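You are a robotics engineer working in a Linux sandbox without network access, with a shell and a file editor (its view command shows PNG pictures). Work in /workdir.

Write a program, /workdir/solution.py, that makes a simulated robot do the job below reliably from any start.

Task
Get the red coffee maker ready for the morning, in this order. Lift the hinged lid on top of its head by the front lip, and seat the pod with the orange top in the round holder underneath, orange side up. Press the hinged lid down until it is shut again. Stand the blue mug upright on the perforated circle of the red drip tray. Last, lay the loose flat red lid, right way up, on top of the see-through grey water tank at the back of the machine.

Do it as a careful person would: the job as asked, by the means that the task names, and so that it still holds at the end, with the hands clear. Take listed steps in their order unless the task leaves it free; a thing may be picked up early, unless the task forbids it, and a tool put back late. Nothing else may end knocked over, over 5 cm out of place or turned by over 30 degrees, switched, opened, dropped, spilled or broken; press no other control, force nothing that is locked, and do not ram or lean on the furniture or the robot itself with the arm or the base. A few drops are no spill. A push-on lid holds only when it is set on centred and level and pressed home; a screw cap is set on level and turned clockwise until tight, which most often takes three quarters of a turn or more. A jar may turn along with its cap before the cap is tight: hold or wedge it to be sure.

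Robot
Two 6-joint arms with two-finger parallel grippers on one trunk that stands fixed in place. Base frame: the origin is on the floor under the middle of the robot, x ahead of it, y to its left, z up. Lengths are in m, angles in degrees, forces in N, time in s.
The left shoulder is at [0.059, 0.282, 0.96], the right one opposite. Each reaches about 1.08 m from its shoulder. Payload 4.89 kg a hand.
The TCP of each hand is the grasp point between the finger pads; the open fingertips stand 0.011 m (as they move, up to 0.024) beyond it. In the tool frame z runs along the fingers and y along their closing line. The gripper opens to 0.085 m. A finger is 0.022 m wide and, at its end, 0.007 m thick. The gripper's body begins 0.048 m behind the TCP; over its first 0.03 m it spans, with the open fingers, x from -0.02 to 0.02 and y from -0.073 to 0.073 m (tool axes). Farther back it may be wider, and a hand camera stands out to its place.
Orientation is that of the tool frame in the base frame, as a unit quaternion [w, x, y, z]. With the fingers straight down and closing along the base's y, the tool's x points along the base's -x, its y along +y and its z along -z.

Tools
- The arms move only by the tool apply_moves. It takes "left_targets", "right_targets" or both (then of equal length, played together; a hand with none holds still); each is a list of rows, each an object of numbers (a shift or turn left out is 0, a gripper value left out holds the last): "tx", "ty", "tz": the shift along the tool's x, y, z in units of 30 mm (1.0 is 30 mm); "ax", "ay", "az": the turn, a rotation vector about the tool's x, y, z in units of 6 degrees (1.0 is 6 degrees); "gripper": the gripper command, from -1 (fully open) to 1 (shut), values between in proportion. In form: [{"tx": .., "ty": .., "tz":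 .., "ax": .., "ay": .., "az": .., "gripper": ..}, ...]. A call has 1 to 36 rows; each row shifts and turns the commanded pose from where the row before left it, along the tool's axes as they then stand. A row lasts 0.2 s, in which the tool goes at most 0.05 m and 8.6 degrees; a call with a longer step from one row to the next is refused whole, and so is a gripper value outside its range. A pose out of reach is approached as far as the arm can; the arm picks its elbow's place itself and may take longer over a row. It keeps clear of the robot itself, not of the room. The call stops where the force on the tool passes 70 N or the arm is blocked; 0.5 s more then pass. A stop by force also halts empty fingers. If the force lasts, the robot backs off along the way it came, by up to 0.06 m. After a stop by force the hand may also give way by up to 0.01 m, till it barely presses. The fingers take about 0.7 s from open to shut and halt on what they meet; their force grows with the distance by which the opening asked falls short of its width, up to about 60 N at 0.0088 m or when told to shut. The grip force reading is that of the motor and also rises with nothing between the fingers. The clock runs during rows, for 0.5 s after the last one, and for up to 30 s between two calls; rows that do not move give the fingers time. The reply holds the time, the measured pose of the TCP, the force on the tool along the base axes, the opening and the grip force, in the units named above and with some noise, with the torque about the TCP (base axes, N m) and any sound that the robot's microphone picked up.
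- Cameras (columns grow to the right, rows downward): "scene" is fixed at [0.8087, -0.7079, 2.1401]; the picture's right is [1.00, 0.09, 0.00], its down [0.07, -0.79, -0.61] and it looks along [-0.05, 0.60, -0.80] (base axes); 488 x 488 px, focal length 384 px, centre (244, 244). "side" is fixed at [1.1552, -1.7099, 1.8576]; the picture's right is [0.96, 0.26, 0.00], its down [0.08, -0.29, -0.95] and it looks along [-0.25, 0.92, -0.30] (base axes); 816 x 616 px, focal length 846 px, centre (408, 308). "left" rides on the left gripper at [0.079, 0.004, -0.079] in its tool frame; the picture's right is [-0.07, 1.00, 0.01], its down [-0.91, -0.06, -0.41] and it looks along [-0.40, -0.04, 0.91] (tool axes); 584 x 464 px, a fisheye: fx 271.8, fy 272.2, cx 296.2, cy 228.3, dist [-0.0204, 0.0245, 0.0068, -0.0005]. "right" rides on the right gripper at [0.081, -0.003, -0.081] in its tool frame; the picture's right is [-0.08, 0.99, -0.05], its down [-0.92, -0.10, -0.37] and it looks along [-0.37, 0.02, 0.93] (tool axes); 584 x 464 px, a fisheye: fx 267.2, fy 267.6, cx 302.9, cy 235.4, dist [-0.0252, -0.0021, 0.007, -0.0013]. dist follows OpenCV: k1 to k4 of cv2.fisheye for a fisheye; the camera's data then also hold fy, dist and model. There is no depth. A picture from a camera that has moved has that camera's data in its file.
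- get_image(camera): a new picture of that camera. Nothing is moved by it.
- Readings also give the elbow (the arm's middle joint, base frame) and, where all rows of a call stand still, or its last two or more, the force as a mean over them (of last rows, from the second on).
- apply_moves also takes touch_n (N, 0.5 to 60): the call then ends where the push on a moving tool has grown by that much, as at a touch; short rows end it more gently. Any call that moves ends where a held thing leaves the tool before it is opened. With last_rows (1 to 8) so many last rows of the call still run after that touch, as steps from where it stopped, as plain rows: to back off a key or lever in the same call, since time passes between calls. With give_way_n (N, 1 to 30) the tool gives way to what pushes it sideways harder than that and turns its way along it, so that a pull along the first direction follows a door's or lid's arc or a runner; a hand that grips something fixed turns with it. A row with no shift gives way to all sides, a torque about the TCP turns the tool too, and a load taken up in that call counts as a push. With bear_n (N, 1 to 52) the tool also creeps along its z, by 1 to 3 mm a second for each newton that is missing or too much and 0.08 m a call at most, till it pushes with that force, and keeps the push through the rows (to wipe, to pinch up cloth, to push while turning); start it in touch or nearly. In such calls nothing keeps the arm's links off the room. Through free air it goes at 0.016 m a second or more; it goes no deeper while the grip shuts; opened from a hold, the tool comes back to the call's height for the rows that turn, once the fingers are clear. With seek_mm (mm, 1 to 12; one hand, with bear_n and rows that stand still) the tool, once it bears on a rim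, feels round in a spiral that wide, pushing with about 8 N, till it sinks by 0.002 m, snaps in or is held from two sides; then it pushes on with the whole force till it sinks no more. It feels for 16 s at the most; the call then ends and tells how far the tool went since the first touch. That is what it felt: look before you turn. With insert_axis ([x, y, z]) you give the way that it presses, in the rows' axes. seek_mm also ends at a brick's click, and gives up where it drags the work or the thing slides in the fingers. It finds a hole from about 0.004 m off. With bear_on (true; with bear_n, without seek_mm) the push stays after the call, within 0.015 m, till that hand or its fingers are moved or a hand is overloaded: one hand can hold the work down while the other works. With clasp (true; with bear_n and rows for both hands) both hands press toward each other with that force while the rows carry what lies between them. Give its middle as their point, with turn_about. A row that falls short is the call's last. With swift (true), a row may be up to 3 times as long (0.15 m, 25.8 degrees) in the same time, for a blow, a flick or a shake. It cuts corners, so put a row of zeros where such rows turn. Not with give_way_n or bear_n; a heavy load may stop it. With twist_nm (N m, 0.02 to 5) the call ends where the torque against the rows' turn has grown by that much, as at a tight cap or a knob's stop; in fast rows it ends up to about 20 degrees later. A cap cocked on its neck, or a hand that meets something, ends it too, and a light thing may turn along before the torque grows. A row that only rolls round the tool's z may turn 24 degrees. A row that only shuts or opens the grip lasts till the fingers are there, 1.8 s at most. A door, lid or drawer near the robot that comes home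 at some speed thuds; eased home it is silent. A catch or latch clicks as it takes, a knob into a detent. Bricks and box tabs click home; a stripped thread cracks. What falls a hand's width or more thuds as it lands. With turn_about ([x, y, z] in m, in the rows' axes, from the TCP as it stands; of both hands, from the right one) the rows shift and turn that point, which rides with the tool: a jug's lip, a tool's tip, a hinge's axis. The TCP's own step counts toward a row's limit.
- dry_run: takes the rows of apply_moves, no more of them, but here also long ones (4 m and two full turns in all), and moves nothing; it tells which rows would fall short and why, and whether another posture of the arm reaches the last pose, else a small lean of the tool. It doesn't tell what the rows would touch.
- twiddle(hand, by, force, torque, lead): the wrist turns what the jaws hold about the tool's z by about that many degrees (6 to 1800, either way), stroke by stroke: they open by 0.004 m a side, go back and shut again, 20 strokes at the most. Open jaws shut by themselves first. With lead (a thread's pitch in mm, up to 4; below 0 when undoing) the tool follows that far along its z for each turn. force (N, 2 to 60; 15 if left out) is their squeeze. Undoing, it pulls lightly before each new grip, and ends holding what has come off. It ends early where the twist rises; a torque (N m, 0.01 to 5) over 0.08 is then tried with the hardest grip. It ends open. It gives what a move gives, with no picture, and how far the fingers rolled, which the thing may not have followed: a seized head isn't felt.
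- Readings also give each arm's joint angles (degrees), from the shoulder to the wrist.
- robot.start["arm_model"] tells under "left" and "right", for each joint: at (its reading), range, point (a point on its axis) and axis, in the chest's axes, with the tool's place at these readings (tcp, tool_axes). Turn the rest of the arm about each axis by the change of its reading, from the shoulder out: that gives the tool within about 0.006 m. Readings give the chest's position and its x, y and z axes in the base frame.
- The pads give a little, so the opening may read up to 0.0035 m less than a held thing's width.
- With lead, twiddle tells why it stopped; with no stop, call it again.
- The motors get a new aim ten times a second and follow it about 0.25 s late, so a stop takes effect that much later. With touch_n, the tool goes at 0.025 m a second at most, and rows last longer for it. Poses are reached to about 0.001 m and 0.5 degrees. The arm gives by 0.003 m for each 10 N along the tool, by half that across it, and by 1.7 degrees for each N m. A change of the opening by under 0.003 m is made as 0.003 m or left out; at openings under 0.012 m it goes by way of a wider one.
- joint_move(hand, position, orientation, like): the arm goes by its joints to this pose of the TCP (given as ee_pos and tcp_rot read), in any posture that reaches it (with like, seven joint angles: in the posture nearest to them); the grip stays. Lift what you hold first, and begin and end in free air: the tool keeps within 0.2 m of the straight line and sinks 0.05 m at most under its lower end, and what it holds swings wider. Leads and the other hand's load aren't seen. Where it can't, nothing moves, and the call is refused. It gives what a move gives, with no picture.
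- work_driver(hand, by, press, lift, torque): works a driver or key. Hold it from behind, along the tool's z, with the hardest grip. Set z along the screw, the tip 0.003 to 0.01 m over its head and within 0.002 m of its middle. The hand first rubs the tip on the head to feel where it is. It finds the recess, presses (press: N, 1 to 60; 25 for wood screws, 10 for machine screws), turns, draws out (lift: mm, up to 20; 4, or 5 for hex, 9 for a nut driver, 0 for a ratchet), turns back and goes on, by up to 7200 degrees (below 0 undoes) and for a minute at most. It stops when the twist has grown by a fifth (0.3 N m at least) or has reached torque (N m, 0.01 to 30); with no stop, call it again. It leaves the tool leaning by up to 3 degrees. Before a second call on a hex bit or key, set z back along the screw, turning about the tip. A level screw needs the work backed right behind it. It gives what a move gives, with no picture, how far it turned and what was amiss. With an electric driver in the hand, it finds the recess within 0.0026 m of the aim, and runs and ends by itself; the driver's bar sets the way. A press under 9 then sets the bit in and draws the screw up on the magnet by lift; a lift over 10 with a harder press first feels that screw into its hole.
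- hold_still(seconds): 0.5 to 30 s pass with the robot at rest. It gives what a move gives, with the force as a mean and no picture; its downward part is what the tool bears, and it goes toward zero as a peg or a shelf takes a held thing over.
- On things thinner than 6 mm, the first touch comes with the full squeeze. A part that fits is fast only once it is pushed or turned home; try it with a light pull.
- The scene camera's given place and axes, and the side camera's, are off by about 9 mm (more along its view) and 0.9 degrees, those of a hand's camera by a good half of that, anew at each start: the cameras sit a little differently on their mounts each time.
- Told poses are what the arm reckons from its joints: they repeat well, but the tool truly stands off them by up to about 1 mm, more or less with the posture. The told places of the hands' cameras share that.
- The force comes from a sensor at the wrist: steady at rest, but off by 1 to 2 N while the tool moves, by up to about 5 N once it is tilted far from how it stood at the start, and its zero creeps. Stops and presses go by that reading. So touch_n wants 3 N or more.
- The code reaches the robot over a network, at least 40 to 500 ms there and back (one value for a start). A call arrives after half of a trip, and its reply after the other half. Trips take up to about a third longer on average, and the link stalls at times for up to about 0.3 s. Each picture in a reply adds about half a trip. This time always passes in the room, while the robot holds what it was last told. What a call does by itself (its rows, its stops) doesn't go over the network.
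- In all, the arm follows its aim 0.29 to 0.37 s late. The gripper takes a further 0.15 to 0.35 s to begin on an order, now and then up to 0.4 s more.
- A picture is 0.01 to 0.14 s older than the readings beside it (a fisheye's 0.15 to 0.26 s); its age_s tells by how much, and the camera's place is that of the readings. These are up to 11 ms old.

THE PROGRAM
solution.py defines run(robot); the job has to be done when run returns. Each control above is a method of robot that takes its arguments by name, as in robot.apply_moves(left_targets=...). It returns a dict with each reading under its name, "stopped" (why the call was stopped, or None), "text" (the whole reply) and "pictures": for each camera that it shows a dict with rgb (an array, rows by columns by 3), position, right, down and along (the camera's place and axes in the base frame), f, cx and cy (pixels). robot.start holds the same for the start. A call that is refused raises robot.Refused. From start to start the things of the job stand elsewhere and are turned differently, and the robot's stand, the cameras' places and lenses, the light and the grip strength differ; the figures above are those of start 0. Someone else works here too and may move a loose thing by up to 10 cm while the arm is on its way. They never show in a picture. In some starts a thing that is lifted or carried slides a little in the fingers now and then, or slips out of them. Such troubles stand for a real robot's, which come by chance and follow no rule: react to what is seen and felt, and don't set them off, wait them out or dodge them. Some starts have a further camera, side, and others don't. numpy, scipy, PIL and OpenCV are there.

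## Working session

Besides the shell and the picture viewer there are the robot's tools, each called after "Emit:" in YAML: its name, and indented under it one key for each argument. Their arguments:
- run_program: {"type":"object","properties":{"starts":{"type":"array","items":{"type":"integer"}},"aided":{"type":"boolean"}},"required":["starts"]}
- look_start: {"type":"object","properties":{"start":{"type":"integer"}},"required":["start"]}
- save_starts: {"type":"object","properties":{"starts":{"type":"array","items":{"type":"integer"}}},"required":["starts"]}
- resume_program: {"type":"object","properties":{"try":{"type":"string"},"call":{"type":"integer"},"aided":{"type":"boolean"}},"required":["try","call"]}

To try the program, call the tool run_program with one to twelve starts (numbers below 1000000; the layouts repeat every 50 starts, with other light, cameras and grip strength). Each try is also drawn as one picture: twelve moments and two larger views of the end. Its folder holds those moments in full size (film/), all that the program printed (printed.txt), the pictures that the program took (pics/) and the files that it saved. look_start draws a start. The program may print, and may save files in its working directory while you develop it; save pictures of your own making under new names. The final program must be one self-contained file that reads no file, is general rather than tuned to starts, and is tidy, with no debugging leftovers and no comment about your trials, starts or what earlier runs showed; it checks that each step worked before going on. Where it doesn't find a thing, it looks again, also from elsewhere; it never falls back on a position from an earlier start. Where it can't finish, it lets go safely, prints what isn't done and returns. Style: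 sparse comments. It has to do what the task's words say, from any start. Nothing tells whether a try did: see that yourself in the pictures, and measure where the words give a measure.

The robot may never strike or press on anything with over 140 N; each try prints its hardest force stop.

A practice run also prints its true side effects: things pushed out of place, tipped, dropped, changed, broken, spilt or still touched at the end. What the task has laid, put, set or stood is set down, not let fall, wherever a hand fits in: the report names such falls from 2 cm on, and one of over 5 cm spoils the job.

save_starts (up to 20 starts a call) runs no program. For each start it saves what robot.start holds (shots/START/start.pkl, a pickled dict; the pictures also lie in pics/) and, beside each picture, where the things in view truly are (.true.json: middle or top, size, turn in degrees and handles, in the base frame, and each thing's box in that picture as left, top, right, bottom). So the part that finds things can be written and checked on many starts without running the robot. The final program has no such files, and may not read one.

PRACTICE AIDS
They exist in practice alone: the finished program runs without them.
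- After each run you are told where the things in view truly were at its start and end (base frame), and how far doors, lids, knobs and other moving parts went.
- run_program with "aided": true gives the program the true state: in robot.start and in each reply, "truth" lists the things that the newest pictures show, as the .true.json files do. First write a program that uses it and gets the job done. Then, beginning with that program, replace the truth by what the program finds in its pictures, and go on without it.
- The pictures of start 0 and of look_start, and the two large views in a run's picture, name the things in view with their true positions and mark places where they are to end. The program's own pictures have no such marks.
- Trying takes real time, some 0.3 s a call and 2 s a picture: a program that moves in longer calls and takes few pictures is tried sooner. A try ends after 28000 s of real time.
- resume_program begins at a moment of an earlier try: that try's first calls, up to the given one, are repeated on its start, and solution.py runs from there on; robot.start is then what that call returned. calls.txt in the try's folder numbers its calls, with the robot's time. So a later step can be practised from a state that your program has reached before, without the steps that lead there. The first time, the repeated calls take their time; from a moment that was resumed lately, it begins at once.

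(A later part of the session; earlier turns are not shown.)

```bash
cd /workdir/dev; wc -l parts/*.py x_dbg.py; cat parts/00_head.py parts/10_kin.py parts/20_arm.py
```

```text
   89 parts/00_head.py
  178 parts/10_kin.py
  109 parts/20_arm.py
  292 parts/30_vision.py
  243 parts/40_things.py
  177 parts/50_find.py
  306 parts/60_job.py
  216 parts/70_carry.py
   61 x_dbg.py
 1671 total
"""Readies the pod coffee maker: pod in, lid shut, mug on the tray, lid on the tank."""
from collections import namedtuple

import cv2
import numpy as np
from scipy import ndimage
from scipy.optimize import minimize
from scipy.spatial.transform import Rotation

UP = np.array([0.0, 0.0, 1.0])
SIDES = ("left", "right")
FULL_GAP = 0.085
REST = np.array([-10.0, -25.0, 75.0, 50.0, 90.0, 0.0])
HOVER, LIFT, WIDER = 0.06, 0.04, 0.022
Grasp = namedtuple("Grasp", "T width cost")
Plan = namedtuple("Plan", "cost arm grasp goal")


class Trouble(Exception):
    """A step did not work out."""


# ---------------------------------------------------------------- geometry

def unit(v):
    v = np.asarray(v, float)
    return v / np.maximum(np.linalg.norm(v, axis=-1, keepdims=True), 1e-12)


def wrap(degrees):
    return (degrees + 180.0) % 360.0 - 180.0


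def turn(axis, degrees):
    return cv2.Rodrigues(unit(axis) * np.radians(degrees))[0]


def rotvec(R):
    return Rotation.from_matrix(R).as_rotvec()


def heading(v):
    return np.degrees(np.arctan2(v[1], v[0]))


def level(degrees):
    return np.array([np.cos(np.radians(degrees)), np.sin(np.radians(degrees)), 0.0])


def pose(p=(0, 0, 0), R=None):
    T = np.eye(4)
    T[:3, 3] = p
    if R is not None:
        T[:3, :3] = R
    return T


def inverse(T):
    return pose(-T[:3, :3].T @ T[:3, 3], T[:3, :3].T)


def apply(T, points):
    return np.asarray(points, float) @ T[:3, :3].T + T[:3, 3]


def shifted(T, by):
    return pose(T[:3, 3] + by, T[:3, :3])


def apart(A, B):
    """Distance and angle between two poses."""
    return (np.linalg.norm(A[:3, 3] - B[:3, 3]),
            np.degrees(np.linalg.norm(rotvec(A[:3, :3].T @ B[:3, :3]))))


def between(A, B, t):
    R = A[:3, :3] @ cv2.Rodrigues(rotvec(A[:3, :3].T @ B[:3, :3]) * t)[0]
    return pose(A[:3, 3] + t * (B[:3, 3] - A[:3, 3]), R)


def lean_of(T):
    return np.degrees(np.arccos(np.clip(T[2, 2], -1, 1)))


def tool_axes(azimuth, tilt, roll=0.0):
    """Fingers tilted from straight down toward azimuth; roll 0 has the camera below, 180 on top."""
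    down = np.diag([-1.0, 1.0, -1.0])
    return turn(UP, azimuth) @ turn((0, 1, 0), -tilt) @ down @ turn(UP, roll)


# ---------------------------------------------------------------- arm model and free space

class Kinematics:
    """One arm; the left is worked out as the mirror image of the right."""

    def __init__(self, side, start):
        model = start["arm_model"][side]
        point = np.array(model["point"])
        across = np.array(model["axis"][1])
        flat = point - np.outer(point @ across, across)
        self.base = np.array(start["chest position"]) + point[0]
        self.mirror = np.array([1.0, -1.0 if side == "left" else 1.0, 1.0])
        self.upper = np.linalg.norm(flat[3] - flat[1])
        self.fore = np.linalg.norm(flat[4] - flat[3])
        self.wrist = abs((point[6] - point[5]) @ model["axis"][5])
        self.offset = abs((point[5] - point[0]) @ across)
        self.tool = abs((model["tcp"] - point[5]) @ model["axis"][6])
        self.low, self.high = np.delete(np.array(model["range"]), 2, 0).T + [[4.0], [-4.0]]
        self.low[2] = self.low[4] = 14.0  # away from the stretched elbow and the wrist's singularity

    def chain(self, q):
        q = np.radians(np.atleast_2d(q))[:, :, None]
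        out = np.hstack([np.cos(q[:, 0]), np.sin(q[:, 0]), 0 * q[:, 0]])
        across = np.cross(UP, out)

        def pointing(angle):
            return out * np.sin(angle) + UP * np.cos(angle)

        elbow = self.upper * pointing(q[:, 1])
        wrist = elbow + self.fore * pointing(q[:, 1] + q[:, 2])
        link = pointing(q[:, 1] + q[:, 2] - q[:, 3] + np.pi / 2)
        hub = wrist + self.offset * across + self.wrist * link
        z = np.cross(across, link) * np.sin(q[:, 4]) + across * np.cos(q[:, 4])
        x = -link * np.cos(q[:, 5]) - np.cross(z, link) * np.sin(q[:, 5])
        m = self.mirror
        T = np.tile(np.eye(4), (len(q), 1, 1))
        T[:, :3] = np.stack([x * m, np.cross(z * m, x * m), z * m, (hub + self.tool * z) * m + self.base], -1)
        return T, across * m, link * m, elbow * m + self.base, wrist * m + self.base, hub * m + self.base

    def forward(self, q):
        return self.chain(q)[0]

    def solve(self, poses):
        """Joint angles in the start's posture, NaN where a pose is out of reach."""
        T = np.asarray(poses).reshape(-1, 4, 4)
        x, z = T[:, :3, 0] * self.mirror, T[:, :3, 2] * self.mirror
        hub = (T[:, :3, 3] - self.base) * self.mirror - self.tool * z
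        with np.errstate(invalid="ignore", divide="ignore"):
            q0 = np.arctan2(hub[:, 1], hub[:, 0]) - np.arcsin(self.offset / np.hypot(hub[:, 0], hub[:, 1]))
            out = np.stack([np.cos(q0), np.sin(q0), 0 * q0], 1)
            across = np.cross(UP, out)
            q4 = np.arccos((z * across).sum(1))
            link = unit(np.cross(z, across))
            wrist = hub - self.wrist * link
            r, h = (wrist * out).sum(1), wrist[:, 2]
            q2 = np.arccos((r * r + h * h - self.upper ** 2 - self.fore ** 2) / (2 * self.upper * self.fore))
            q1 = np.arctan2(r, h) - np.arctan2(self.fore * np.sin(q2), self.upper + self.fore * np.cos(q2))
            q3 = q1 + q2 + np.pi / 2 - np.arctan2((link * out).sum(1), link[:, 2])
            q5 = np.arctan2(-(x * np.cross(z, link)).sum(1), -(x * link).sum(1))
            q = np.degrees(np.stack([q0, q1, q2, q3, q4, q5], 1))
            q[:, 3] = (q[:, 3] - self.low[3]) % 360.0 + self.low[3]
            q[~((q >= self.low) & (q <= self.high)).all(1)] = np.nan
        return q

    def slack(self, q):
        """Degrees to the nearest joint limit."""
        return np.minimum(q - self.low, self.high - q).min(-1)

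    def balls(self, q, extra):
        """Balls that cover the arm (upper arm and forearm first) and those given in the tool frame."""
        T, across, link, elbow, wrist, hub = self.chain(q)
        z = T[:, :3, 2]
        parts = [(self.base + (elbow - self.base) * t + 0.138 * across, 0.066) for t in (0.3, 0.55, 0.8, 1.0)]
        parts += [(elbow + 0.03 * across, 0.068)]
        parts += [(elbow + (wrist - elbow) * t, 0.048) for t in (0.2, 0.36, 0.52, 0.68, 0.84)]
        parts += [(wrist + t * across, 0.052) for t in (-0.015, 0.06, self.offset)]
        parts += [(hub - t * link, 0.052) for t in (0.125, 0.05)]
        parts += [(hub + t * z, r) for t, r in ((-0.025, 0.052), (0.02, 0.048), (0.06, 0.046), (0.1, 0.044))]
        centres = np.concatenate([np.stack([c for c, _ in parts], 1),
                                  extra[:, :3] @ T[:, :3, :3].transpose(0, 2, 1) + T[:, None, :3, 3]], 1)
        return centres, np.concatenate([[r for _, r in parts], extra[:, 3]])


ARM_BALLS, WRIST_BALLS = 10, 19


def tip_reach(gap):
    """How far the fingertips stand beyond the TCP."""
    return np.sqrt(0.0572 ** 2 - (gap / 2 - 0.0052) ** 2) - 0.0327


def hand_balls(gap, tips=True):
    """Gripper and camera as balls (x, y, z, radius) in the tool frame."""
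    half, tip = gap / 2, tip_reach(gap)
    balls = [(0, 0, -0.11, 0.041), (0, 0.018, -0.08, 0.03), (0, -0.018, -0.08, 0.03),
             (0.086, 0, -0.094, 0.029), (0.055, 0, -0.11, 0.018)]
    for s in (-1, 1):
        balls += [(0, s * (0.039 + 0.4 * half), -0.06, 0.02), (0, s * (half + 0.021), tip - 0.053, 0.014)]
        balls += [(x, s * (half + 0.0077), tip - 0.047, 0.01) for x in (-0.012, 0.012)]
        if tips:
            balls += [(0, s * (half + 0.004), tip - behind, 0.012) for behind in (0.01, 0.027)]
    return np.array(balls)


class Space:
    """Boxes, with rounded upright edges, to keep clear of."""

    def __init__(self):
        self.boxes, self.extra = [], 0.0

    def add(self, T, low, high, radius=0.0, scale=1.0):
        low, high, radius = np.array(low) * scale - self.extra, np.array(high) * scale + self.extra, radius * scale
        self.boxes.append((inverse(T @ pose((low + high) / 2)), (high - low) / 2 - (radius, radius, 0), radius))

    def distance(self, points):
        def outside(a, b):
            return np.hypot(np.maximum(a, 0), np.maximum(b, 0)) + np.minimum(np.maximum(a, b), 0)

        flat = points.reshape(-1, 3)
        best = np.full(len(flat), 9.0)
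        for into, half, radius in self.boxes:
            x, y, z = (np.abs(apply(into, flat)) - half).T
            best = np.minimum(best, outside(outside(x, y) - radius, z))
        return best.reshape(points.shape[:-1])


def line_between(a, b, step=2.0):
    n = max(1, int(np.ceil(np.abs((b - a) * (1, 1, 0.8, 0.45, 0.4, 0.25)).max() / step)))
    return a + np.linspace(0, 1, n + 1)[:, None] * (b - a)


def find_path(clearance, start, goal, low, high, margin=0.03):
    """Corners of a path in six coordinates: straight if that is free, else by two random trees."""
    ends = np.minimum(clearance(np.array([start, goal])) - 0.003, margin)

    def free_part(a, b):
        line = line_between(a, b, 1.2)
        need = np.minimum(ends[0] + 0.001 * np.abs(line - start).max(1), ends[1] + 0.001 * np.abs(line - goal).max(1))
        blocked = np.flatnonzero(clearance(line) < np.minimum(need, margin))
        return (line[max(blocked[0] - 2, 0)], False) if len(blocked) else (b, True)

    def grow(tree, target):
        near = int(np.argmin([np.abs(q - target).sum() for q, _ in tree]))
        reached, whole = free_part(tree[near][0], target)
        tree.append((reached, near))
        return reached, whole

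    def branch(tree):
        nodes, i = [], len(tree) - 1
        while i is not None:
            nodes.append(tree[i][0])
            i = tree[i][1]
        return nodes

    if free_part(start, goal)[1]:
        return [start, goal]
    rng = np.random.default_rng(1)
    trees = [(start, None)], [(goal, None)]
    for i in range(500):
        sample = start + rng.random() * (goal - start) + rng.normal(size=6) * (high - low) * min(0.06 + 0.002 * i, 0.25)
        reached, _ = grow(trees[i % 2], np.clip(sample, low, high))
        if grow(trees[1 - i % 2], reached)[1]:
            break
    else:
        return None
    path = branch(trees[0])[::-1] + branch(trees[1])[1:]
    for _ in range(50):
        if len(path) < 3:
            break
        i, j = np.sort(rng.choice(len(path) - 1, 2, replace=False))
        a, b = (path[n] + rng.random() * (path[n + 1] - path[n]) for n in (i, j))
        if free_part(path[i], path[j + 1])[1]:
            path = path[:i + 1] + path[j + 1:]
        elif free_part(a, b)[1]:
            path = path[:i + 1] + [a, b] + path[j + 1:]
    return path


# ---------------------------------------------------------------- moving an arm

class Arm:
    def __init__(self, side, job):
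        self.side, self.job = side, job
        self.kin = Kinematics(side, job.robot.start)
        self.load = np.zeros((0, 4))
        self.eye = inverse(self.tcp) @ told_pose(job.robot.start["pictures"][side])

    def read(self, name):
        return np.array(self.job.reply[f"{self.side}_{name}"], float)

    @property
    def tcp(self):
        return pose(self.read("ee_pos"), Rotation.from_quat(np.roll(self.read("tcp_rot"), -1)).as_matrix())

    @property
    def joints(self):
        return np.delete(self.read("joint angles"), 2)

    @property
    def gap(self):
        return float(self.read("finger_gap"))

    @property
    def force(self):
        return self.read("ft_force")

    @property
    def other(self):
        return self.job.arms[SIDES[self.side == "left"]]

    def clearance(self, q, space, hand=None, alone=False):
        """Least distance to the room, to the arm's own links and to the other arm."""
        if hand is None:
            hand = np.vstack([hand_balls(self.gap), self.load])
        centres, radii = self.kin.balls(q, hand)

        def gaps(a, ra, b, rb):
            return (np.linalg.norm(a[:, :, None] - b[:, None], axis=-1) - ra[:, None] - rb).min((1, 2))

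        best = (space.distance(centres) - radii).min(1)
        own = gaps(centres[:, WRIST_BALLS:], radii[WRIST_BALLS:], centres[:, :ARM_BALLS], radii[:ARM_BALLS])
        folded = gaps(centres[:, ARM_BALLS:], radii[ARM_BALLS:], centres[:, :4], radii[:4])
        best = np.minimum(best, np.minimum(own, folded) - 0.005)
        if not alone:
            theirs = self.other.kin.balls(self.other.joints, hand_balls(FULL_GAP))
            best = np.minimum(best, gaps(centres, radii, *theirs) - 0.03)
        return best

    def rate(self, poses, space, hand=None):
        """Clearance and joint angles at each pose, the other arm left aside; -1 where out of reach."""
        q = self.kin.solve(poses)
        clear = np.full(len(q), -1.0)
        good = np.flatnonzero(~np.isnan(q[:, 0]))
        for part in np.array_split(good, len(good) // 500 + 1):
            if len(part):
                clear[part] = self.clearance(q[part], space, hand, alone=True)
        return clear, q

    def send(self, rows, **options):
        for i in range(0, len(rows), 36):
            reply = self.job.call("apply_moves", **{f"{self.side}_targets": rows[i:i + 36]}, **options)
            if reply["stopped"]:
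                return reply["stopped"]
        return None

    def follow(self, poses, speed=0.2, spin=38.0, gap=None, **options):
        """Goes along the poses with a soft start and end; gives the reason if it was stopped."""
        poses = [self.tcp] + list(poses)
        costs = [max(d / speed, a / spin, 1e-6) / 0.2 for d, a in map(apart, poses, poses[1:])]
        marks = np.concatenate([[0], np.cumsum(costs)])
        if marks[-1] < 0.5:
            steps = np.ones(1)
        else:
            steps = np.concatenate([[0.5], np.ones(int(np.ceil(marks[-1])) - 1), [0.5]])
        rows, last = [], poses[0]
        for mark in np.cumsum(steps) / steps.sum() * marks[-1]:
            i = int(np.clip(np.searchsorted(marks, mark) - 1, 0, len(costs) - 1))
            now = between(poses[i], poses[i + 1], (mark - marks[i]) / costs[i])
            change = inverse(last) @ now
            values = np.concatenate([change[:3, 3] / 0.03, np.degrees(rotvec(change[:3, :3])) / 6])
            rows.append(dict(zip(("tx", "ty", "tz", "ax", "ay", "az"), map(float, values))))
            last = now
        if gap is not None:
            rows[0]["gripper"] = self.grip_value(gap)
        return self.send(rows + [{}, {}], **options)

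    @staticmethod
    def grip_value(gap):
        return float(np.clip(1 - 2 * gap / FULL_GAP, -1, 1))

    def grip(self, gap):
        self.send([{"gripper": self.grip_value(gap)}, {}, {}])

    def travel(self, goal, space, speed=0.22, gap=None):
        """Goes through free space to a pose or to joint angles."""
        q = goal if np.ndim(goal) == 1 else self.kin.solve(goal)[0]
        if np.isnan(q[0]):
            raise Trouble(f"a pose is out of the {self.side} arm's reach")
        path = find_path(lambda line: self.clearance(line, space), self.joints, q, self.kin.low, self.kin.high)
        if path is None:
            raise Trouble(f"the {self.side} arm has no free way")
        poses = list(self.kin.forward(np.vstack([line_between(a, b)[1:] for a, b in zip(path, path[1:])])))
        stopped = self.follow(poses, speed, gap=gap)
        if stopped:
            raise Trouble(f"the {self.side} arm was stopped on its way: {stopped}")
```

```bash
cd /workdir/dev; cat parts/30_vision.py parts/40_things.py
```

```text
# ---------------------------------------------------------------- pictures and outlines

def told_pose(picture):
    axes = np.array([picture["right"], picture["down"], picture["along"]]).T
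    return pose(picture["position"], Rotation.from_matrix(axes).as_matrix())


class View:
    """A picture with its camera's model; mount is the shared correction of that camera's told pose."""

    def __init__(self, name, picture, mount, tcp=None, gap=None, arms=()):
        self.name, self.mount, self.tcp, self.gap, self.arms = name, mount, tcp, gap, arms
        self.rgb = np.asarray(picture["rgb"], np.float32)
        self.told = told_pose(picture)
        self.pivot = np.zeros(3) if tcp is None else apply(inverse(self.told) @ tcp, (0.005, 0, -0.008))
        self.focal = np.array([picture["f"], picture.get("fy", picture["f"])])
        self.centre = np.array([picture["cx"], picture["cy"]]) - 0.5
        self.dist = np.array(picture["dist"]) if picture.get("model") == "fisheye" else None
        self.size = np.array(self.rgb.shape[1::-1])
        self.rgb = self.rgb * self.white_balance()
        self.masks = {}

    def white_balance(self):
        pixels = self.rgb[::3, ::3].reshape(-1, 3)
        pale = pixels[(pixels.min(1) > 0.62 * pixels.max(1)) & (pixels.max(1) > 40) & (pixels.max(1) < 250)]
        if len(pale) < 200:
            return np.ones(3, np.float32)
        white = np.median(pale[pale.sum(1) >= np.percentile(pale.sum(1), 60)], 0)
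        return (white.mean() / white * np.clip(190 / white.mean(), 0.7, 2.0)).astype(np.float32)

    def camera(self, mount=None):
        mount = self.mount if mount is None else mount
        return self.told @ pose(self.pivot + mount[:3], cv2.Rodrigues(np.radians(mount[3:]))[0]) @ pose(-self.pivot)

    def bend(self, angle):
        return angle * np.polyval([*self.dist[::-1], 1.0], angle * angle)

    def project(self, points, mount=None):
        c = apply(inverse(self.camera(mount)), points)
        if self.dist is None:
            scale = 1 / np.maximum(c[..., 2], 1e-3)
        else:
            r = np.hypot(c[..., 0], c[..., 1]) + 1e-12
            scale = self.bend(np.minimum(np.arctan2(r, c[..., 2]), 1.5)) / r
        return c[..., :2] * scale[..., None] * self.focal + self.centre

    def rays(self, pixels):
        xy = (np.asarray(pixels, float) - self.centre) / self.focal
        if self.dist is not None:
            r = np.linalg.norm(xy, axis=-1, keepdims=True) + 1e-12
            angles = np.linspace(0, 1.45, 300)
            xy = xy / r * np.tan(np.interp(r, self.bend(angles), angles))
        return unit(np.concatenate([xy, np.ones_like(xy[..., :1])], -1)) @ self.camera()[:3, :3].T

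    def on_plane(self, pixels, height):
        eye, rays = self.camera()[:3, 3], self.rays(pixels)
        return eye + rays * ((height - eye[2]) / np.minimum(rays[..., 2:], -1e-3))

    def inside(self, pixels, border=4):
        ok = ((pixels >= border) & (pixels < self.size - 1 - border)).all(-1)
        if self.dist is not None:
            ok &= np.linalg.norm(pixels - self.centre, axis=-1) < self.size[0] / 2 - 12 - border
        return ok

    def sample(self, image, pixels):
        flat = np.asarray(pixels, np.float32).reshape(-1, pixels.shape[-2], 2)
        values = cv2.remap(image, flat[..., 0], flat[..., 1], cv2.INTER_LINEAR, borderMode=cv2.BORDER_REPLICATE)
        return values.reshape(pixels.shape[:-1] + image.shape[2:])

    def mask(self, colour):
        if colour not in self.masks:
            channels = np.moveaxis(cv2.GaussianBlur(self.rgb, (0, 0), 0.7), 2, 0)
            self.masks[colour] = COLOURS[colour](*channels).astype(np.float32)
        return self.masks[colour]

    def hidden(self, parts=()):
        """Where these parts, the arms or the camera's own fingers are in the way."""
        if "arms" not in self.masks:
            self.masks["arms"] = self.paint([ball[:3] + ball[3] * BALL for ball in self.arms
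                                             if unit(apply(inverse(self.told), ball[:3]))[2] > 0.35])
            self.masks["arms"] |= ~self.inside(np.indices(self.size).T, 0)
        if self.tcp is not None:
            parts = list(parts) + placed(self.tcp, finger_cover(self.gap))
        return cv2.dilate(self.paint(parts) | self.masks["arms"], np.ones((5, 5), np.uint8)).astype(np.float32)

    def hulls(self, parts):
        """For each convex part, the indices of the corners that make its outline."""
        eye = self.camera()[:3, 3]
        out = []
        for part in parts:
            rays = unit(part - eye)
            z = unit(rays.min(0) + rays.max(0))
            x = unit(np.cross(z, (0.3, 0.5, 0.1)))
            flat = rays @ np.array([x, np.cross(z, x)]).T / np.maximum(rays @ z, 0.02)[:, None]
            out.append(cv2.convexHull((flat * 1000).astype(np.float32), returnPoints=False)[:, 0])
        return out

    def paint(self, parts):
        image = np.zeros(self.size[::-1], np.uint8)
        for part, hull in zip(parts, self.hulls(parts)):
            t = np.linspace(0, 1, 1 if self.dist is None else 5, endpoint=False)[:, None]
            ring = part[hull][:, None] * (1 - t) + part[np.roll(hull, -1)][:, None] * t
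            if apply(inverse(self.told), part)[:, 2].mean() > 0:
                pixels = np.clip(self.project(ring.reshape(-1, 3)), -3000, 3000)
                cv2.fillPoly(image, [np.round(pixels * 8).astype(np.int32)], 1, shift=3)
        return image

    def outline(self, parts, spacing=3.0):
        """Points on the parts' joint outline, as (corner, next corner, share), with pixels and outward normals."""
        eye, corners = self.camera()[:3, 3], np.vstack(parts)
        firsts = np.cumsum([0] + [len(part) for part in parts])
        rings = [hull + first for hull, first in zip(self.hulls(parts), firsts)]
        a, b = np.concatenate(rings), np.concatenate([np.roll(ring, -1) for ring in rings])
        owner = np.repeat(np.arange(len(rings)), [len(ring) for ring in rings])
        inward = unit(np.cross(corners[a] - eye, corners[b] - eye))
        lengths = np.linalg.norm(unit(corners[a] - eye) - unit(corners[b] - eye), axis=1) * self.focal[0] + 1e-9
        marks = np.concatenate([[0], np.cumsum(lengths)])
        at = np.arange(spacing / 2, marks[-1], spacing)
        edge = np.searchsorted(marks, at) - 1
        share = ((at - marks[edge]) / lengths[edge])[:, None]
        points = corners[a[edge]] * (1 - share) + corners[b[edge]] * share
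        beyond = unit(points - eye) - inward[edge] * 0.7 / self.focal[0]
        depth = np.minimum.reduceat(beyond @ inward.T, np.searchsorted(owner, np.arange(len(rings))), axis=1)
        pixels = self.project(points)
        along = unit(self.project(points + 1e-4 * unit(corners[b[edge]] - corners[a[edge]])) - pixels)
        normals = np.stack([along[:, 1], -along[:, 0]], 1)
        keep = (depth.max(1) < 0) & self.inside(pixels)
        return a[edge][keep], b[edge][keep], share[keep], pixels[keep], normals[keep]

    def match(self, parts, colour, reach, hidden):
        """Pairs outline points with the nearest place where the colour ends."""
        a, b, share, pixels, normals = self.outline(parts, 3.0 if self.tcp is not None else 2.0)
        if len(a):
            free = self.sample(hidden, pixels) < 0.5
            a, b, share, pixels, normals = (v[free] for v in (a, b, share, pixels, normals))
        if not len(a):
            return a, b, share, pixels, normals, 0
        steps = np.arange(-reach - 1, reach + 1.1, 0.5)
        on = self.sample(self.mask(colour), pixels[:, None] + steps[:, None] * normals[:, None]) > 0.5
        ends = on[:, :-5] & on[:, 2:-3] & ~on[:, 3:-2] & ~on[:, 5:]
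        offsets = np.where(ends, steps[2:-3] + 0.25, 1e3)
        offset = offsets[np.arange(len(a)), np.abs(offsets).argmin(1)]
        good = offset < 1e2
        rough = pixels + np.where(good, offset, 0)[:, None] * normals
        # The edge lies where the pixel is half the inner colour, half the outer.
        steps = np.arange(-3.5, 3.1, 0.5)
        profile = self.sample(self.rgb, rough[:, None] + steps[:, None] * normals[:, None])
        inner, outer = profile[:, :2].mean(1), profile[:, -2:].mean(1)
        contrast = ((inner - outer) ** 2).sum(1)
        mix = ((profile - outer[:, None]) * (inner - outer)[:, None]).sum(2) / (contrast[:, None] + 1)
        fine = steps[0] - 0.25 + 0.5 * np.clip(2 * mix - 0.5, 0, 1).sum(1)
        good &= (contrast > 25 ** 2) & (np.abs(fine + 0.25) < 2) & self.inside(rough)
        good &= self.sample(hidden, rough) < 0.5
        found = rough + fine[:, None] * normals
        return a[good], b[good], share[good], found[good], normals[good], len(a)


COLOURS = {
    "red": lambda r, g, b: (r > 1.36 * g + 6) & (r > 1.12 * b) & (g - b < 0.27 * (r - b)),
    "orange": lambda r, g, b: ndimage.binary_closing(
        (r > 1.3 * b + 14) & (g - b > 0.24 * (r - b)) & (g - b < 0.78 * (r - b)), np.ones((7, 7))),
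    "blue": lambda r, g, b: (b > 1.18 * r + 7) & (b > 1.08 * g + 2),
    "not blue": lambda r, g, b: ~COLOURS["blue"](r, g, b),
    "not red": lambda r, g, b: ~COLOURS["red"](r, g, b),
}
HAND_MOUNT_SPREAD = np.array([0.0002, 0.0002, 0.0004, 0.3, 0.3, 0.15])
FIXED_MOUNT_SPREAD = np.array([0.006, 0.006, 0.013, 0.6, 0.6, 0.6])


class Fit:
    """Fits a shape's numbers to its outline in some views.

    Each term is (view, colour, shape, hidden), where shape maps the numbers to convex parts in the base frame.
    cameras holds the expected mount of each camera whose mount is to be fitted too.
    """

    def __init__(self, terms, guess, spread, reaches=(12, 8, 5, 3, 3), cameras=()):
        guess, n = np.array(guess, float), len(guess)
        views = {view.name: view for view, *_ in terms if view.name in cameras}
        slots = {name: slice(n + 6 * i, n + 6 * i + 6) for i, name in enumerate(views)}
        prior = np.concatenate([guess] + [cameras[name] for name in views])
        spread = np.concatenate([spread] + [HAND_MOUNT_SPREAD if name in SIDES else FIXED_MOUNT_SPREAD for name in views])
        x = (np.concatenate([guess] + [view.mount for view in views.values()]) - prior) / spread

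        def mount_of(view, values):
            return values[slots[view.name]] if view.name in slots else view.mount

        def errors(x):
            values, corners, out = prior + x * spread, {}, []
            for (view, _, shape, _), (a, b, share, found, normals, _) in zip(terms, matches):
                if shape not in corners:
                    corners[shape] = np.vstack(shape(values[:n]))
                points = corners[shape][a] * (1 - share) + corners[shape][b] * share
                out.append(((view.project(points, mount_of(view, values)) - found) * normals).sum(1))
            return np.concatenate(out)

        for reach in reaches:
            values = (prior + x * spread)[:n]
            matches = [view.match(shape(values), colour, reach, hidden) for view, colour, shape, hidden in terms]
            error = errors(x)
            slope = np.stack([(errors(x + 1e-3 * e) - error) / 1e-3 for e in np.eye(len(x))], 1)
            step = np.zeros(len(x))
            for scale in np.array([1.0, 0.6, 0.4, 0.25, 0.25]) * reach:
                weight = 1 / (1 + ((error + slope @ step) / scale) ** 2) ** 2 / max(reach / 2, 1.5) ** 2
                normal = slope.T @ (slope * weight[:, None]) + np.eye(len(x))
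                step = -np.linalg.solve(normal, slope.T @ (weight * error) + x)
            x = x + step
            for name, view in views.items():
                view.mount[:] = (prior + x * spread)[slots[name]]
        self.error = errors(x)
        self.values = (prior + x * spread)[:n]
        self.doubt = (np.sqrt(np.diag(np.linalg.inv(normal))) * spread)[:n]
        self.count = int((np.abs(self.error) < 1.5).sum())
        self.share = self.count / max(sum(m[-1] for m in matches), 1)


def placed(T, parts, scale=1.0):
    return [apply(T, part * scale) for part in parts]


def slab(x0, x1, y0, y1, levels, front, back):
    """A rounded rectangle (corner radii at low and high y) at each (height, inset)."""
    points = []
    for z, inset in levels:
        for quarter, (x, y, r) in enumerate(((x1, y1, back), (x0, y1, back), (x0, y0, front), (x1, y0, front))):
            angles = np.radians(90 * quarter + np.linspace(0, 90, 7 if r else 1))
            sx, sy = (1, -1, -1, 1)[quarter], (1, 1, -1, -1)[quarter]
            r = max(r, inset)
            points.append(np.stack([x - sx * r + (r - inset) * np.cos(angles),
                                    y - sy * r + (r - inset) * np.sin(angles), z + 0 * angles], 1))
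    return np.vstack(points)


CIRCLE = np.array([level(a) for a in range(0, 360, 10)])
BALL = np.array([level(a) * np.cos(e) + UP * np.sin(e) for e in np.radians(np.arange(-80, 81, 20))
                 for a in range(0, 360, 24)])


def lathe(*levels):
    return np.vstack([CIRCLE * radius + UP * z for z, radius in levels])


def block(low, high):
    return np.array([(x, y, z) for x in (low[0], high[0]) for y in (low[1], high[1]) for z in (low[2], high[2])])


def finger_cover(gap):
    """What the gripper hides in its own camera, in the tool frame."""
    half, tip = gap / 2, tip_reach(gap)
    finger = [block((-0.011, half, tip - 0.038), (0.011, half + 0.007, tip)),
              block((-0.008, half + 0.007, tip - 0.04), (0.008, half + 0.014, tip - 0.005)),
              np.vstack([block((-0.02, half + 0.003, tip - 0.05), (0.02, half + 0.033, tip - 0.039)),
                         block((-0.02, 0.005, -0.076), (0.02, 0.058 + 0.4 * half, -0.07))])]
    return finger + [part * (1, -1, 1) for part in finger] + [block((-0.03, -0.04, -0.085), (0.03, 0.04, -0.069))]


def pad_edges(gap):
    """Points on the finger pads' edges in the tool frame, the edges' directions, and their lighter sides."""
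    half, tip, side = gap / 2, tip_reach(gap), 0.0104
    root, rubber, back = tip - 0.0371, half + 0.00177, half + 0.007
    edges = (((-side, half, root + 0.002), (-side, half, tip - 0.005), (-1, 0, 0), 12),
             ((-0.007, half, tip), (0.007, half, tip), (0, 0, 1), 8),
             ((side, rubber, root + 0.002), (side, rubber, tip - 0.005), (0, 1, 0), 12),
             ((side, back, root + 0.002), (side, back, tip - 0.012), (0, -1, 0), 10),
             ((side, rubber + 0.001, root), (side, back - 0.001, root), (0, 0, 1), 6),
             ((-0.008, half, root), (0.009, half, root), (0, 0, 1), 10))
    one = np.array([(point, np.subtract(b, a), lighter) for a, b, lighter, n in edges for point in np.linspace(a, b, n)])
    return np.moveaxis(np.vstack([one, one * (1, -1, 1)]), 1, 0)


def mount_from_fingers(view):
    """How a hand's camera truly sits, from where it sees the open fingers."""
    points, *directions = pad_edges(view.gap)
    along, lighter = (unit(view.project(apply(view.tcp, points + 1e-4 * unit(v))) - view.project(apply(view.tcp, points)))
                      for v in directions)
    normals = unit(lighter - along * (lighter * along).sum(1, keepdims=True))
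    points, grey = apply(view.tcp, points), np.log(view.rgb.mean(2) + 12)
    coarse, fine = (np.gradient(cv2.GaussianBlur(grey, (0, 0), blur))[::-1] for blur in (1.5, 1.0))

    def score(slopes, pixels):
        found = np.stack([ndimage.map_coordinates(s, [pixels[..., 1], pixels[..., 0]], order=1) for s in slopes], -1)
        return np.arcsinh((found * normals).sum(-1) / 0.04).mean(-1)

    shifts = np.mgrid[-14:14.1:0.8, -14:14.1:0.8, -26:26.1:2].reshape(3, -1).T
    scores = score(coarse, view.project(points - (shifts / 1000 @ view.told[:3, :3].T)[:, None]))
    units = np.repeat([0.001, 1.0], 3)
    best = minimize(lambda x: 0.02 * x[3:] @ x[3:] - score(fine, view.project(points, x * units)),
                    [*shifts[np.argmax(scores)], 0, 0, 0], method="Powell",
                    options={"xtol": 0.02, "ftol": 1e-5, "direc": 0.2 * np.eye(6)})
    return best.x * units


# ---------------------------------------------------------------- the machine and the loose things

class Machine:
    """Its frame: origin on the counter under the hinge, x along the hinge, y to the back.

    Lengths here are proportions, to be multiplied by the scale that the pictures give.
    """

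    HINGE = np.array([0.0, 0.0, 0.298])
    BAR = np.array([0.0, -0.124, 0.3503])
    BAR_RADIUS = 0.0061
    OVERHANG = np.array([0.0, -0.124, 0.313])
    HOLDER = np.array([0.0, -0.076, 0.2572])
    HOLDER_RIM = 0.2966
    TANK_TOP = np.array([0.0215, 0.1024, 0.2713])
    FIXED = [slab(-0.0643, 0.108, -0.0303, 0.063, ((0, 0.012), (0.004, 0.004), (0.012, 0), (0.263, 0),
                                                   (0.2715, 0.004), (0.2753, 0.012)), 0.021, 0.021),
             slab(-0.0513, 0.0513, -0.1266, -0.02, ((0.1854, 0), (0.2728, 0)), 0.031, 0),
             slab(-0.049, 0.049, -0.124, 0.0, ((0.27, 0), (0.2966, 0)), 0.03, 0)]
    BOW = np.array([(0.0476, -0.0202, 0.3218), (0.0436, -0.0942, 0.3432), (0.0271, -0.1238, 0.35),
                    (-0.0271, -0.1238, 0.35), (-0.0436, -0.0942, 0.3432), (-0.0476, -0.0202, 0.3218)])
    LID = [block((-0.049, -0.1, 0.2966), (0.049, 0.0, 0.313)),
           slab(-0.049, 0.049, -0.124, 0.0, ((0.313, 0), (0.3264, 0)), 0.03, 0),
           *(np.vstack([a + 0.0061 * BALL, b + 0.0061 * BALL]) for a, b in zip(BOW, BOW[1:]))]
    TANK = slab(-0.081, 0.081, -0.0355, 0.0355, ((-0.2713, 0), (0, 0)), 0.017, 0.017)

    def __init__(self, values):
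        self.values = np.array(values, float)
        self.counter, self.yaw, self.scale, self.angle = self.values[2:]
        self.T = pose(self.values[:3], turn(UP, self.yaw))
        self.along_counter = self.T @ pose(R=turn(UP, 25.0))

    def at(self, point):
        return apply(self.T, np.array(point) * self.scale)

    def lid_frame(self, angle):
        hinge = self.HINGE * self.scale
        return self.T @ pose(hinge, turn((-1, 0, 0), angle)) @ pose(-hinge)

    def parts(self):
        return placed(self.T, self.FIXED, self.scale) + placed(self.lid_frame(self.angle), self.LID, self.scale)

    def bulk(self):
        """All that is red, in few parts."""
        parts = self.parts()
        return [parts[0], np.vstack(parts[1:3]), np.vstack(parts[3:5]),
                self.at(self.TANK * (1, 1, -0.21) + self.TANK_TOP * (1, 1, 0))]

    def tank(self):
        return [self.at(self.TANK + self.TANK_TOP)]

    def on_counter(self, point):
        u, v, _ = apply(inverse(self.along_counter), point) / self.scale
        return -0.34 < u < 0.4 and -1.35 < v < 0.5

    def add_to(self, space, lid=True):
        k = self.scale
        space.add(self.T, (-0.065, -0.034, 0), (0.108, 0.141, 0.276), 0.016, k)
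        space.add(self.T, (-0.052, -0.127, 0.185), (0.052, 0.02, 0.297), 0.03, k)
        if lid:
            for back, top in ((0.0, 0.327), (-0.025, 0.34), (-0.06, 0.356)):
                space.add(self.lid_frame(self.angle), (-0.051, -0.129, 0.297), (0.051, back, top), 0.012, k)
        # Its surroundings, with room to spare: paper roll, counter, wall, wall cupboard, tap.
        space.add(self.T, (-0.08, 0.21, 0), (0.15, 0.44, 0.36), 0.1, k)
        for low, high in (((-0.33, -2, -1.2), (1, 2, 0)), ((-2, 0.62, -1), (2, 2, 2)),
                          ((0.12, 0.25, 0.45), (2, 2, 2)), ((0.12, -0.3, 0), (0.5, -0.17, 0.52))):
            space.add(self.along_counter, low, high, 0.0, k)


class Tray:
    """Its numbers: x, y, yaw, half length, half width, height."""

    SHAPE = slab(-0.082, 0.082, -0.055, 0.055, ((0, 0.0012), (1, 0)), 0.034, 0.006) / (0.082, 0.055, 1)

    def __init__(self, machine, values=None):
        if values is None:
            values = [*machine.at((0.019, -0.113, 0))[:2], machine.yaw, *np.array([0.082, 0.055, 0.035]) * machine.scale]
        self.values = np.array(values, float)
        self.size = self.values[3:]
        self.T = pose((*self.values[:2], machine.counter), turn(UP, self.values[2]))

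    def parts(self):
        return [apply(self.T, self.SHAPE * self.size)]

    def circle(self):
        return apply(self.T, self.size * (-0.254, 0.045, 1.03))

    def add_to(self, space):
        space.add(self.T, self.size * (-1, -1, 0), self.size, 0.006)


class Thing:
    """A loose thing. Its frame has the origin in the middle of its foot and z up when it stands."""

    size = size_spread = np.zeros(0)
    least_share = 0.55
    drop, squeeze = 0.0, FULL_GAP

    def __init__(self, scale):
        self.k = scale
        self.T = None

    def outlines(self):
        """(colour, function from the size to convex parts)."""
        return [(self.colour, self.parts)]

    def terms(self, views, state, cover=()):
        """Terms for a Fit whose numbers give the pose and size through state."""
        def shape_for(parts):
            def shape(values):
                T, size = state(values)
                return placed(T, parts(size))
            return shape

        shapes = [(colour, shape_for(parts)) for colour, parts in self.outlines()]
        return [(view, colour, shape, hidden) for view in views for hidden in [view.hidden(cover)]
                for colour, shape in shapes]


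def grasp_at(R, contact, behind_tip, width, cost):
    """A grasp that has the contact point that far behind the fingertips."""
    return Grasp(pose(contact + R[:, 2] * (behind_tip - tip_reach(width)), R), width, cost)


class Pod(Thing):
    name, colour = "pod", "orange"
    yaws = symmetry = range(0, 360, 15)
    stopover_yaws = (0,)
    rise, drop, squeeze = 0.055, 0.01, 0.004
    sights = ((15, 32),)
    play = (0.004, 0.0008, 0.004, 5.0, 8.0, 5.0)

    def __init__(self, scale):
        super().__init__(scale)
        self.width, self.height = 0.049 * scale, 0.046 * scale
        self.seen_at, self.extent = self.height, (self.width, self.width)

    def parts(self, size):
        return [lathe((self.height, self.width / 2))]

    def balls(self):
        return np.array([(0, 0, 0.018, 0.022), (0, 0, 0.033, 0.026)]) * self.k

    def add_to(self, space):
        space.add(self.T, (-0.025, -0.025, 0), (0.025, 0.025, 0.046), 0.025, self.k)

    def grasps(self):
        return [grasp_at(tool_axes(azimuth, tilt, roll), UP * self.height, 0.012, self.width, 0.03 * tilt + (roll == 0))
                for azimuth in range(0, 360, 15) for tilt in (15, 25, 35, 45, 55) for roll in (0, 180)]


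class Mug(Thing):
    """Its handle points along x; its size is radius and height."""

    name, colour = "mug", "blue"
    least_share = 0.25
    yaws, symmetry, stopover_yaws = range(-195, 16, 10), (0,), range(0, 360, 45)
    rise = 0.01
    sights = ((20, 15),)
    play = (0.004, 0.003, 0.004, 5.0, 6.0, 5.0)
    WALL = 0.011

    def __init__(self, scale):
        super().__init__(scale)
        self.size, self.size_spread = np.array([0.0407, 0.0995]) * scale, np.array([0.002, 0.005])
        self.seen_at, self.extent = 0.055 * scale, (0.12 * scale, 0.09 * scale)

    @property
    def height(self):
        return self.size[1]

    def parts(self, size):
        r, h = size
        return [lathe((0, r - 0.006), (0.003, r - 0.004), (0.009, r - 0.002), (h, r))]

    def outlines(self):
        return [("blue", self.parts), ("not blue", lambda size: [lathe((size[1], size[0] - 0.001))])]

    def handle(self, angles=(-100, -67, -33, 0, 33, 67, 100)):
        (r, h), a = self.size, np.radians(angles)
        return np.stack([r + self.k * (0.006 + 0.029 * np.cos(a)), 0 * a, h * (0.55 + 0.3 * np.sin(a))], -1)

    def balls(self):
        r, h = self.size
        wall = [(*(level(a) * (r - 0.017) + UP * z), 0.02) for a in range(0, 360, 60) for z in (0.017, h - 0.017)]
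        return np.array(wall + [(*point, 0.009) for point in self.handle()[1:-1]])

    def add_to(self, space):
        r, h = self.size
        space.add(self.T, (-r, -r, 0), (r, r, h), r)
        space.add(self.T, (0, -0.01, 0), (r + 0.04, 0.01, h))

    def grasps(self):
        """On the handle, or on the rim with one finger inside and the tool leaning along the wall."""
        r, h = self.size
        out = [grasp_at(tool_axes(180, tilt, 180), self.handle(100 - tilt), 0.015, 0.0125, 0.5 + abs(tilt - 55) / 20)
               for tilt in (45, 55, 65, 75)]
        for place in range(45, 316, 15):
            for way in (-90, 90):
                for tilt in (20, 35, 42, 49, 56):
                    slope = np.tan(np.radians(tilt))
                    depth = min(0.012, 0.0105 / slope)
                    contact = level(place) * (r - self.WALL / 2) + level(place + way) * 0.004 * slope + UP * (h - depth)
                    out.append(grasp_at(tool_axes(place + way, tilt), contact, 0.01, self.WALL, 0.05 * tilt))
        return out


class TankLid(Thing):
    name, colour = "tank lid", "red"
    play = (0.004, 0.0008, 0.004, 2.0, 8.0, 2.0)
    yaws = symmetry = (0, 180)
    stopover_yaws = range(0, 180, 15)
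    rise = 0.02
    sights = ((-30, 12), (-10, 35))
    SKIRT, PLATE = 0.0065, 0.0105

    def __init__(self, scale):
        super().__init__(scale)
        self.height = 0.022 * scale
        self.seen_at, self.extent = 0.009 * scale, (0.166 * scale, 0.073 * scale)
        self.plate = slab(-0.0828, 0.0828, -0.0363, 0.0363, ((self.SKIRT, 0), (self.PLATE, 0.0005)), 0.019, 0.019) * scale

    def parts(self, size):
        return [self.plate]

    def balls(self):
        return np.array([(x, y, 0.008, 0.012) for x in np.linspace(-0.072, 0.072, 6) for y in (-0.026, 0.026)]) * self.k

    def add_to(self, space):
        space.add(self.T, (-0.083, -0.037, 0), (0.083, 0.037, 0.02), 0.019, self.k)

    def grasps(self):
        """On the tab, the fingers' lowest corner just over the middle of the plate."""
        out = []
        for azimuth, width, cost in ((0, 0.008, 0), (180, 0.008, 0), (90, 0.04, 1.5), (270, 0.04, 1.5)):
            for tilt in (0, 12, 24, 34, 42, 50, 57, 64):
                s, c = np.sin(np.radians(tilt)), np.cos(np.radians(tilt))
                tip = UP * (self.PLATE * self.k + 0.0015 + 0.011 * s) + level(azimuth) * 0.011 * c * min(1.0, tilt / 40)
                out += [grasp_at(tool_axes(azimuth, tilt, roll), tip, 0.0, width * self.k, cost + tilt * (0.03 if roll else 0.1))
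                        for roll in (0, 180) if roll or tilt < 30]
        return out
```

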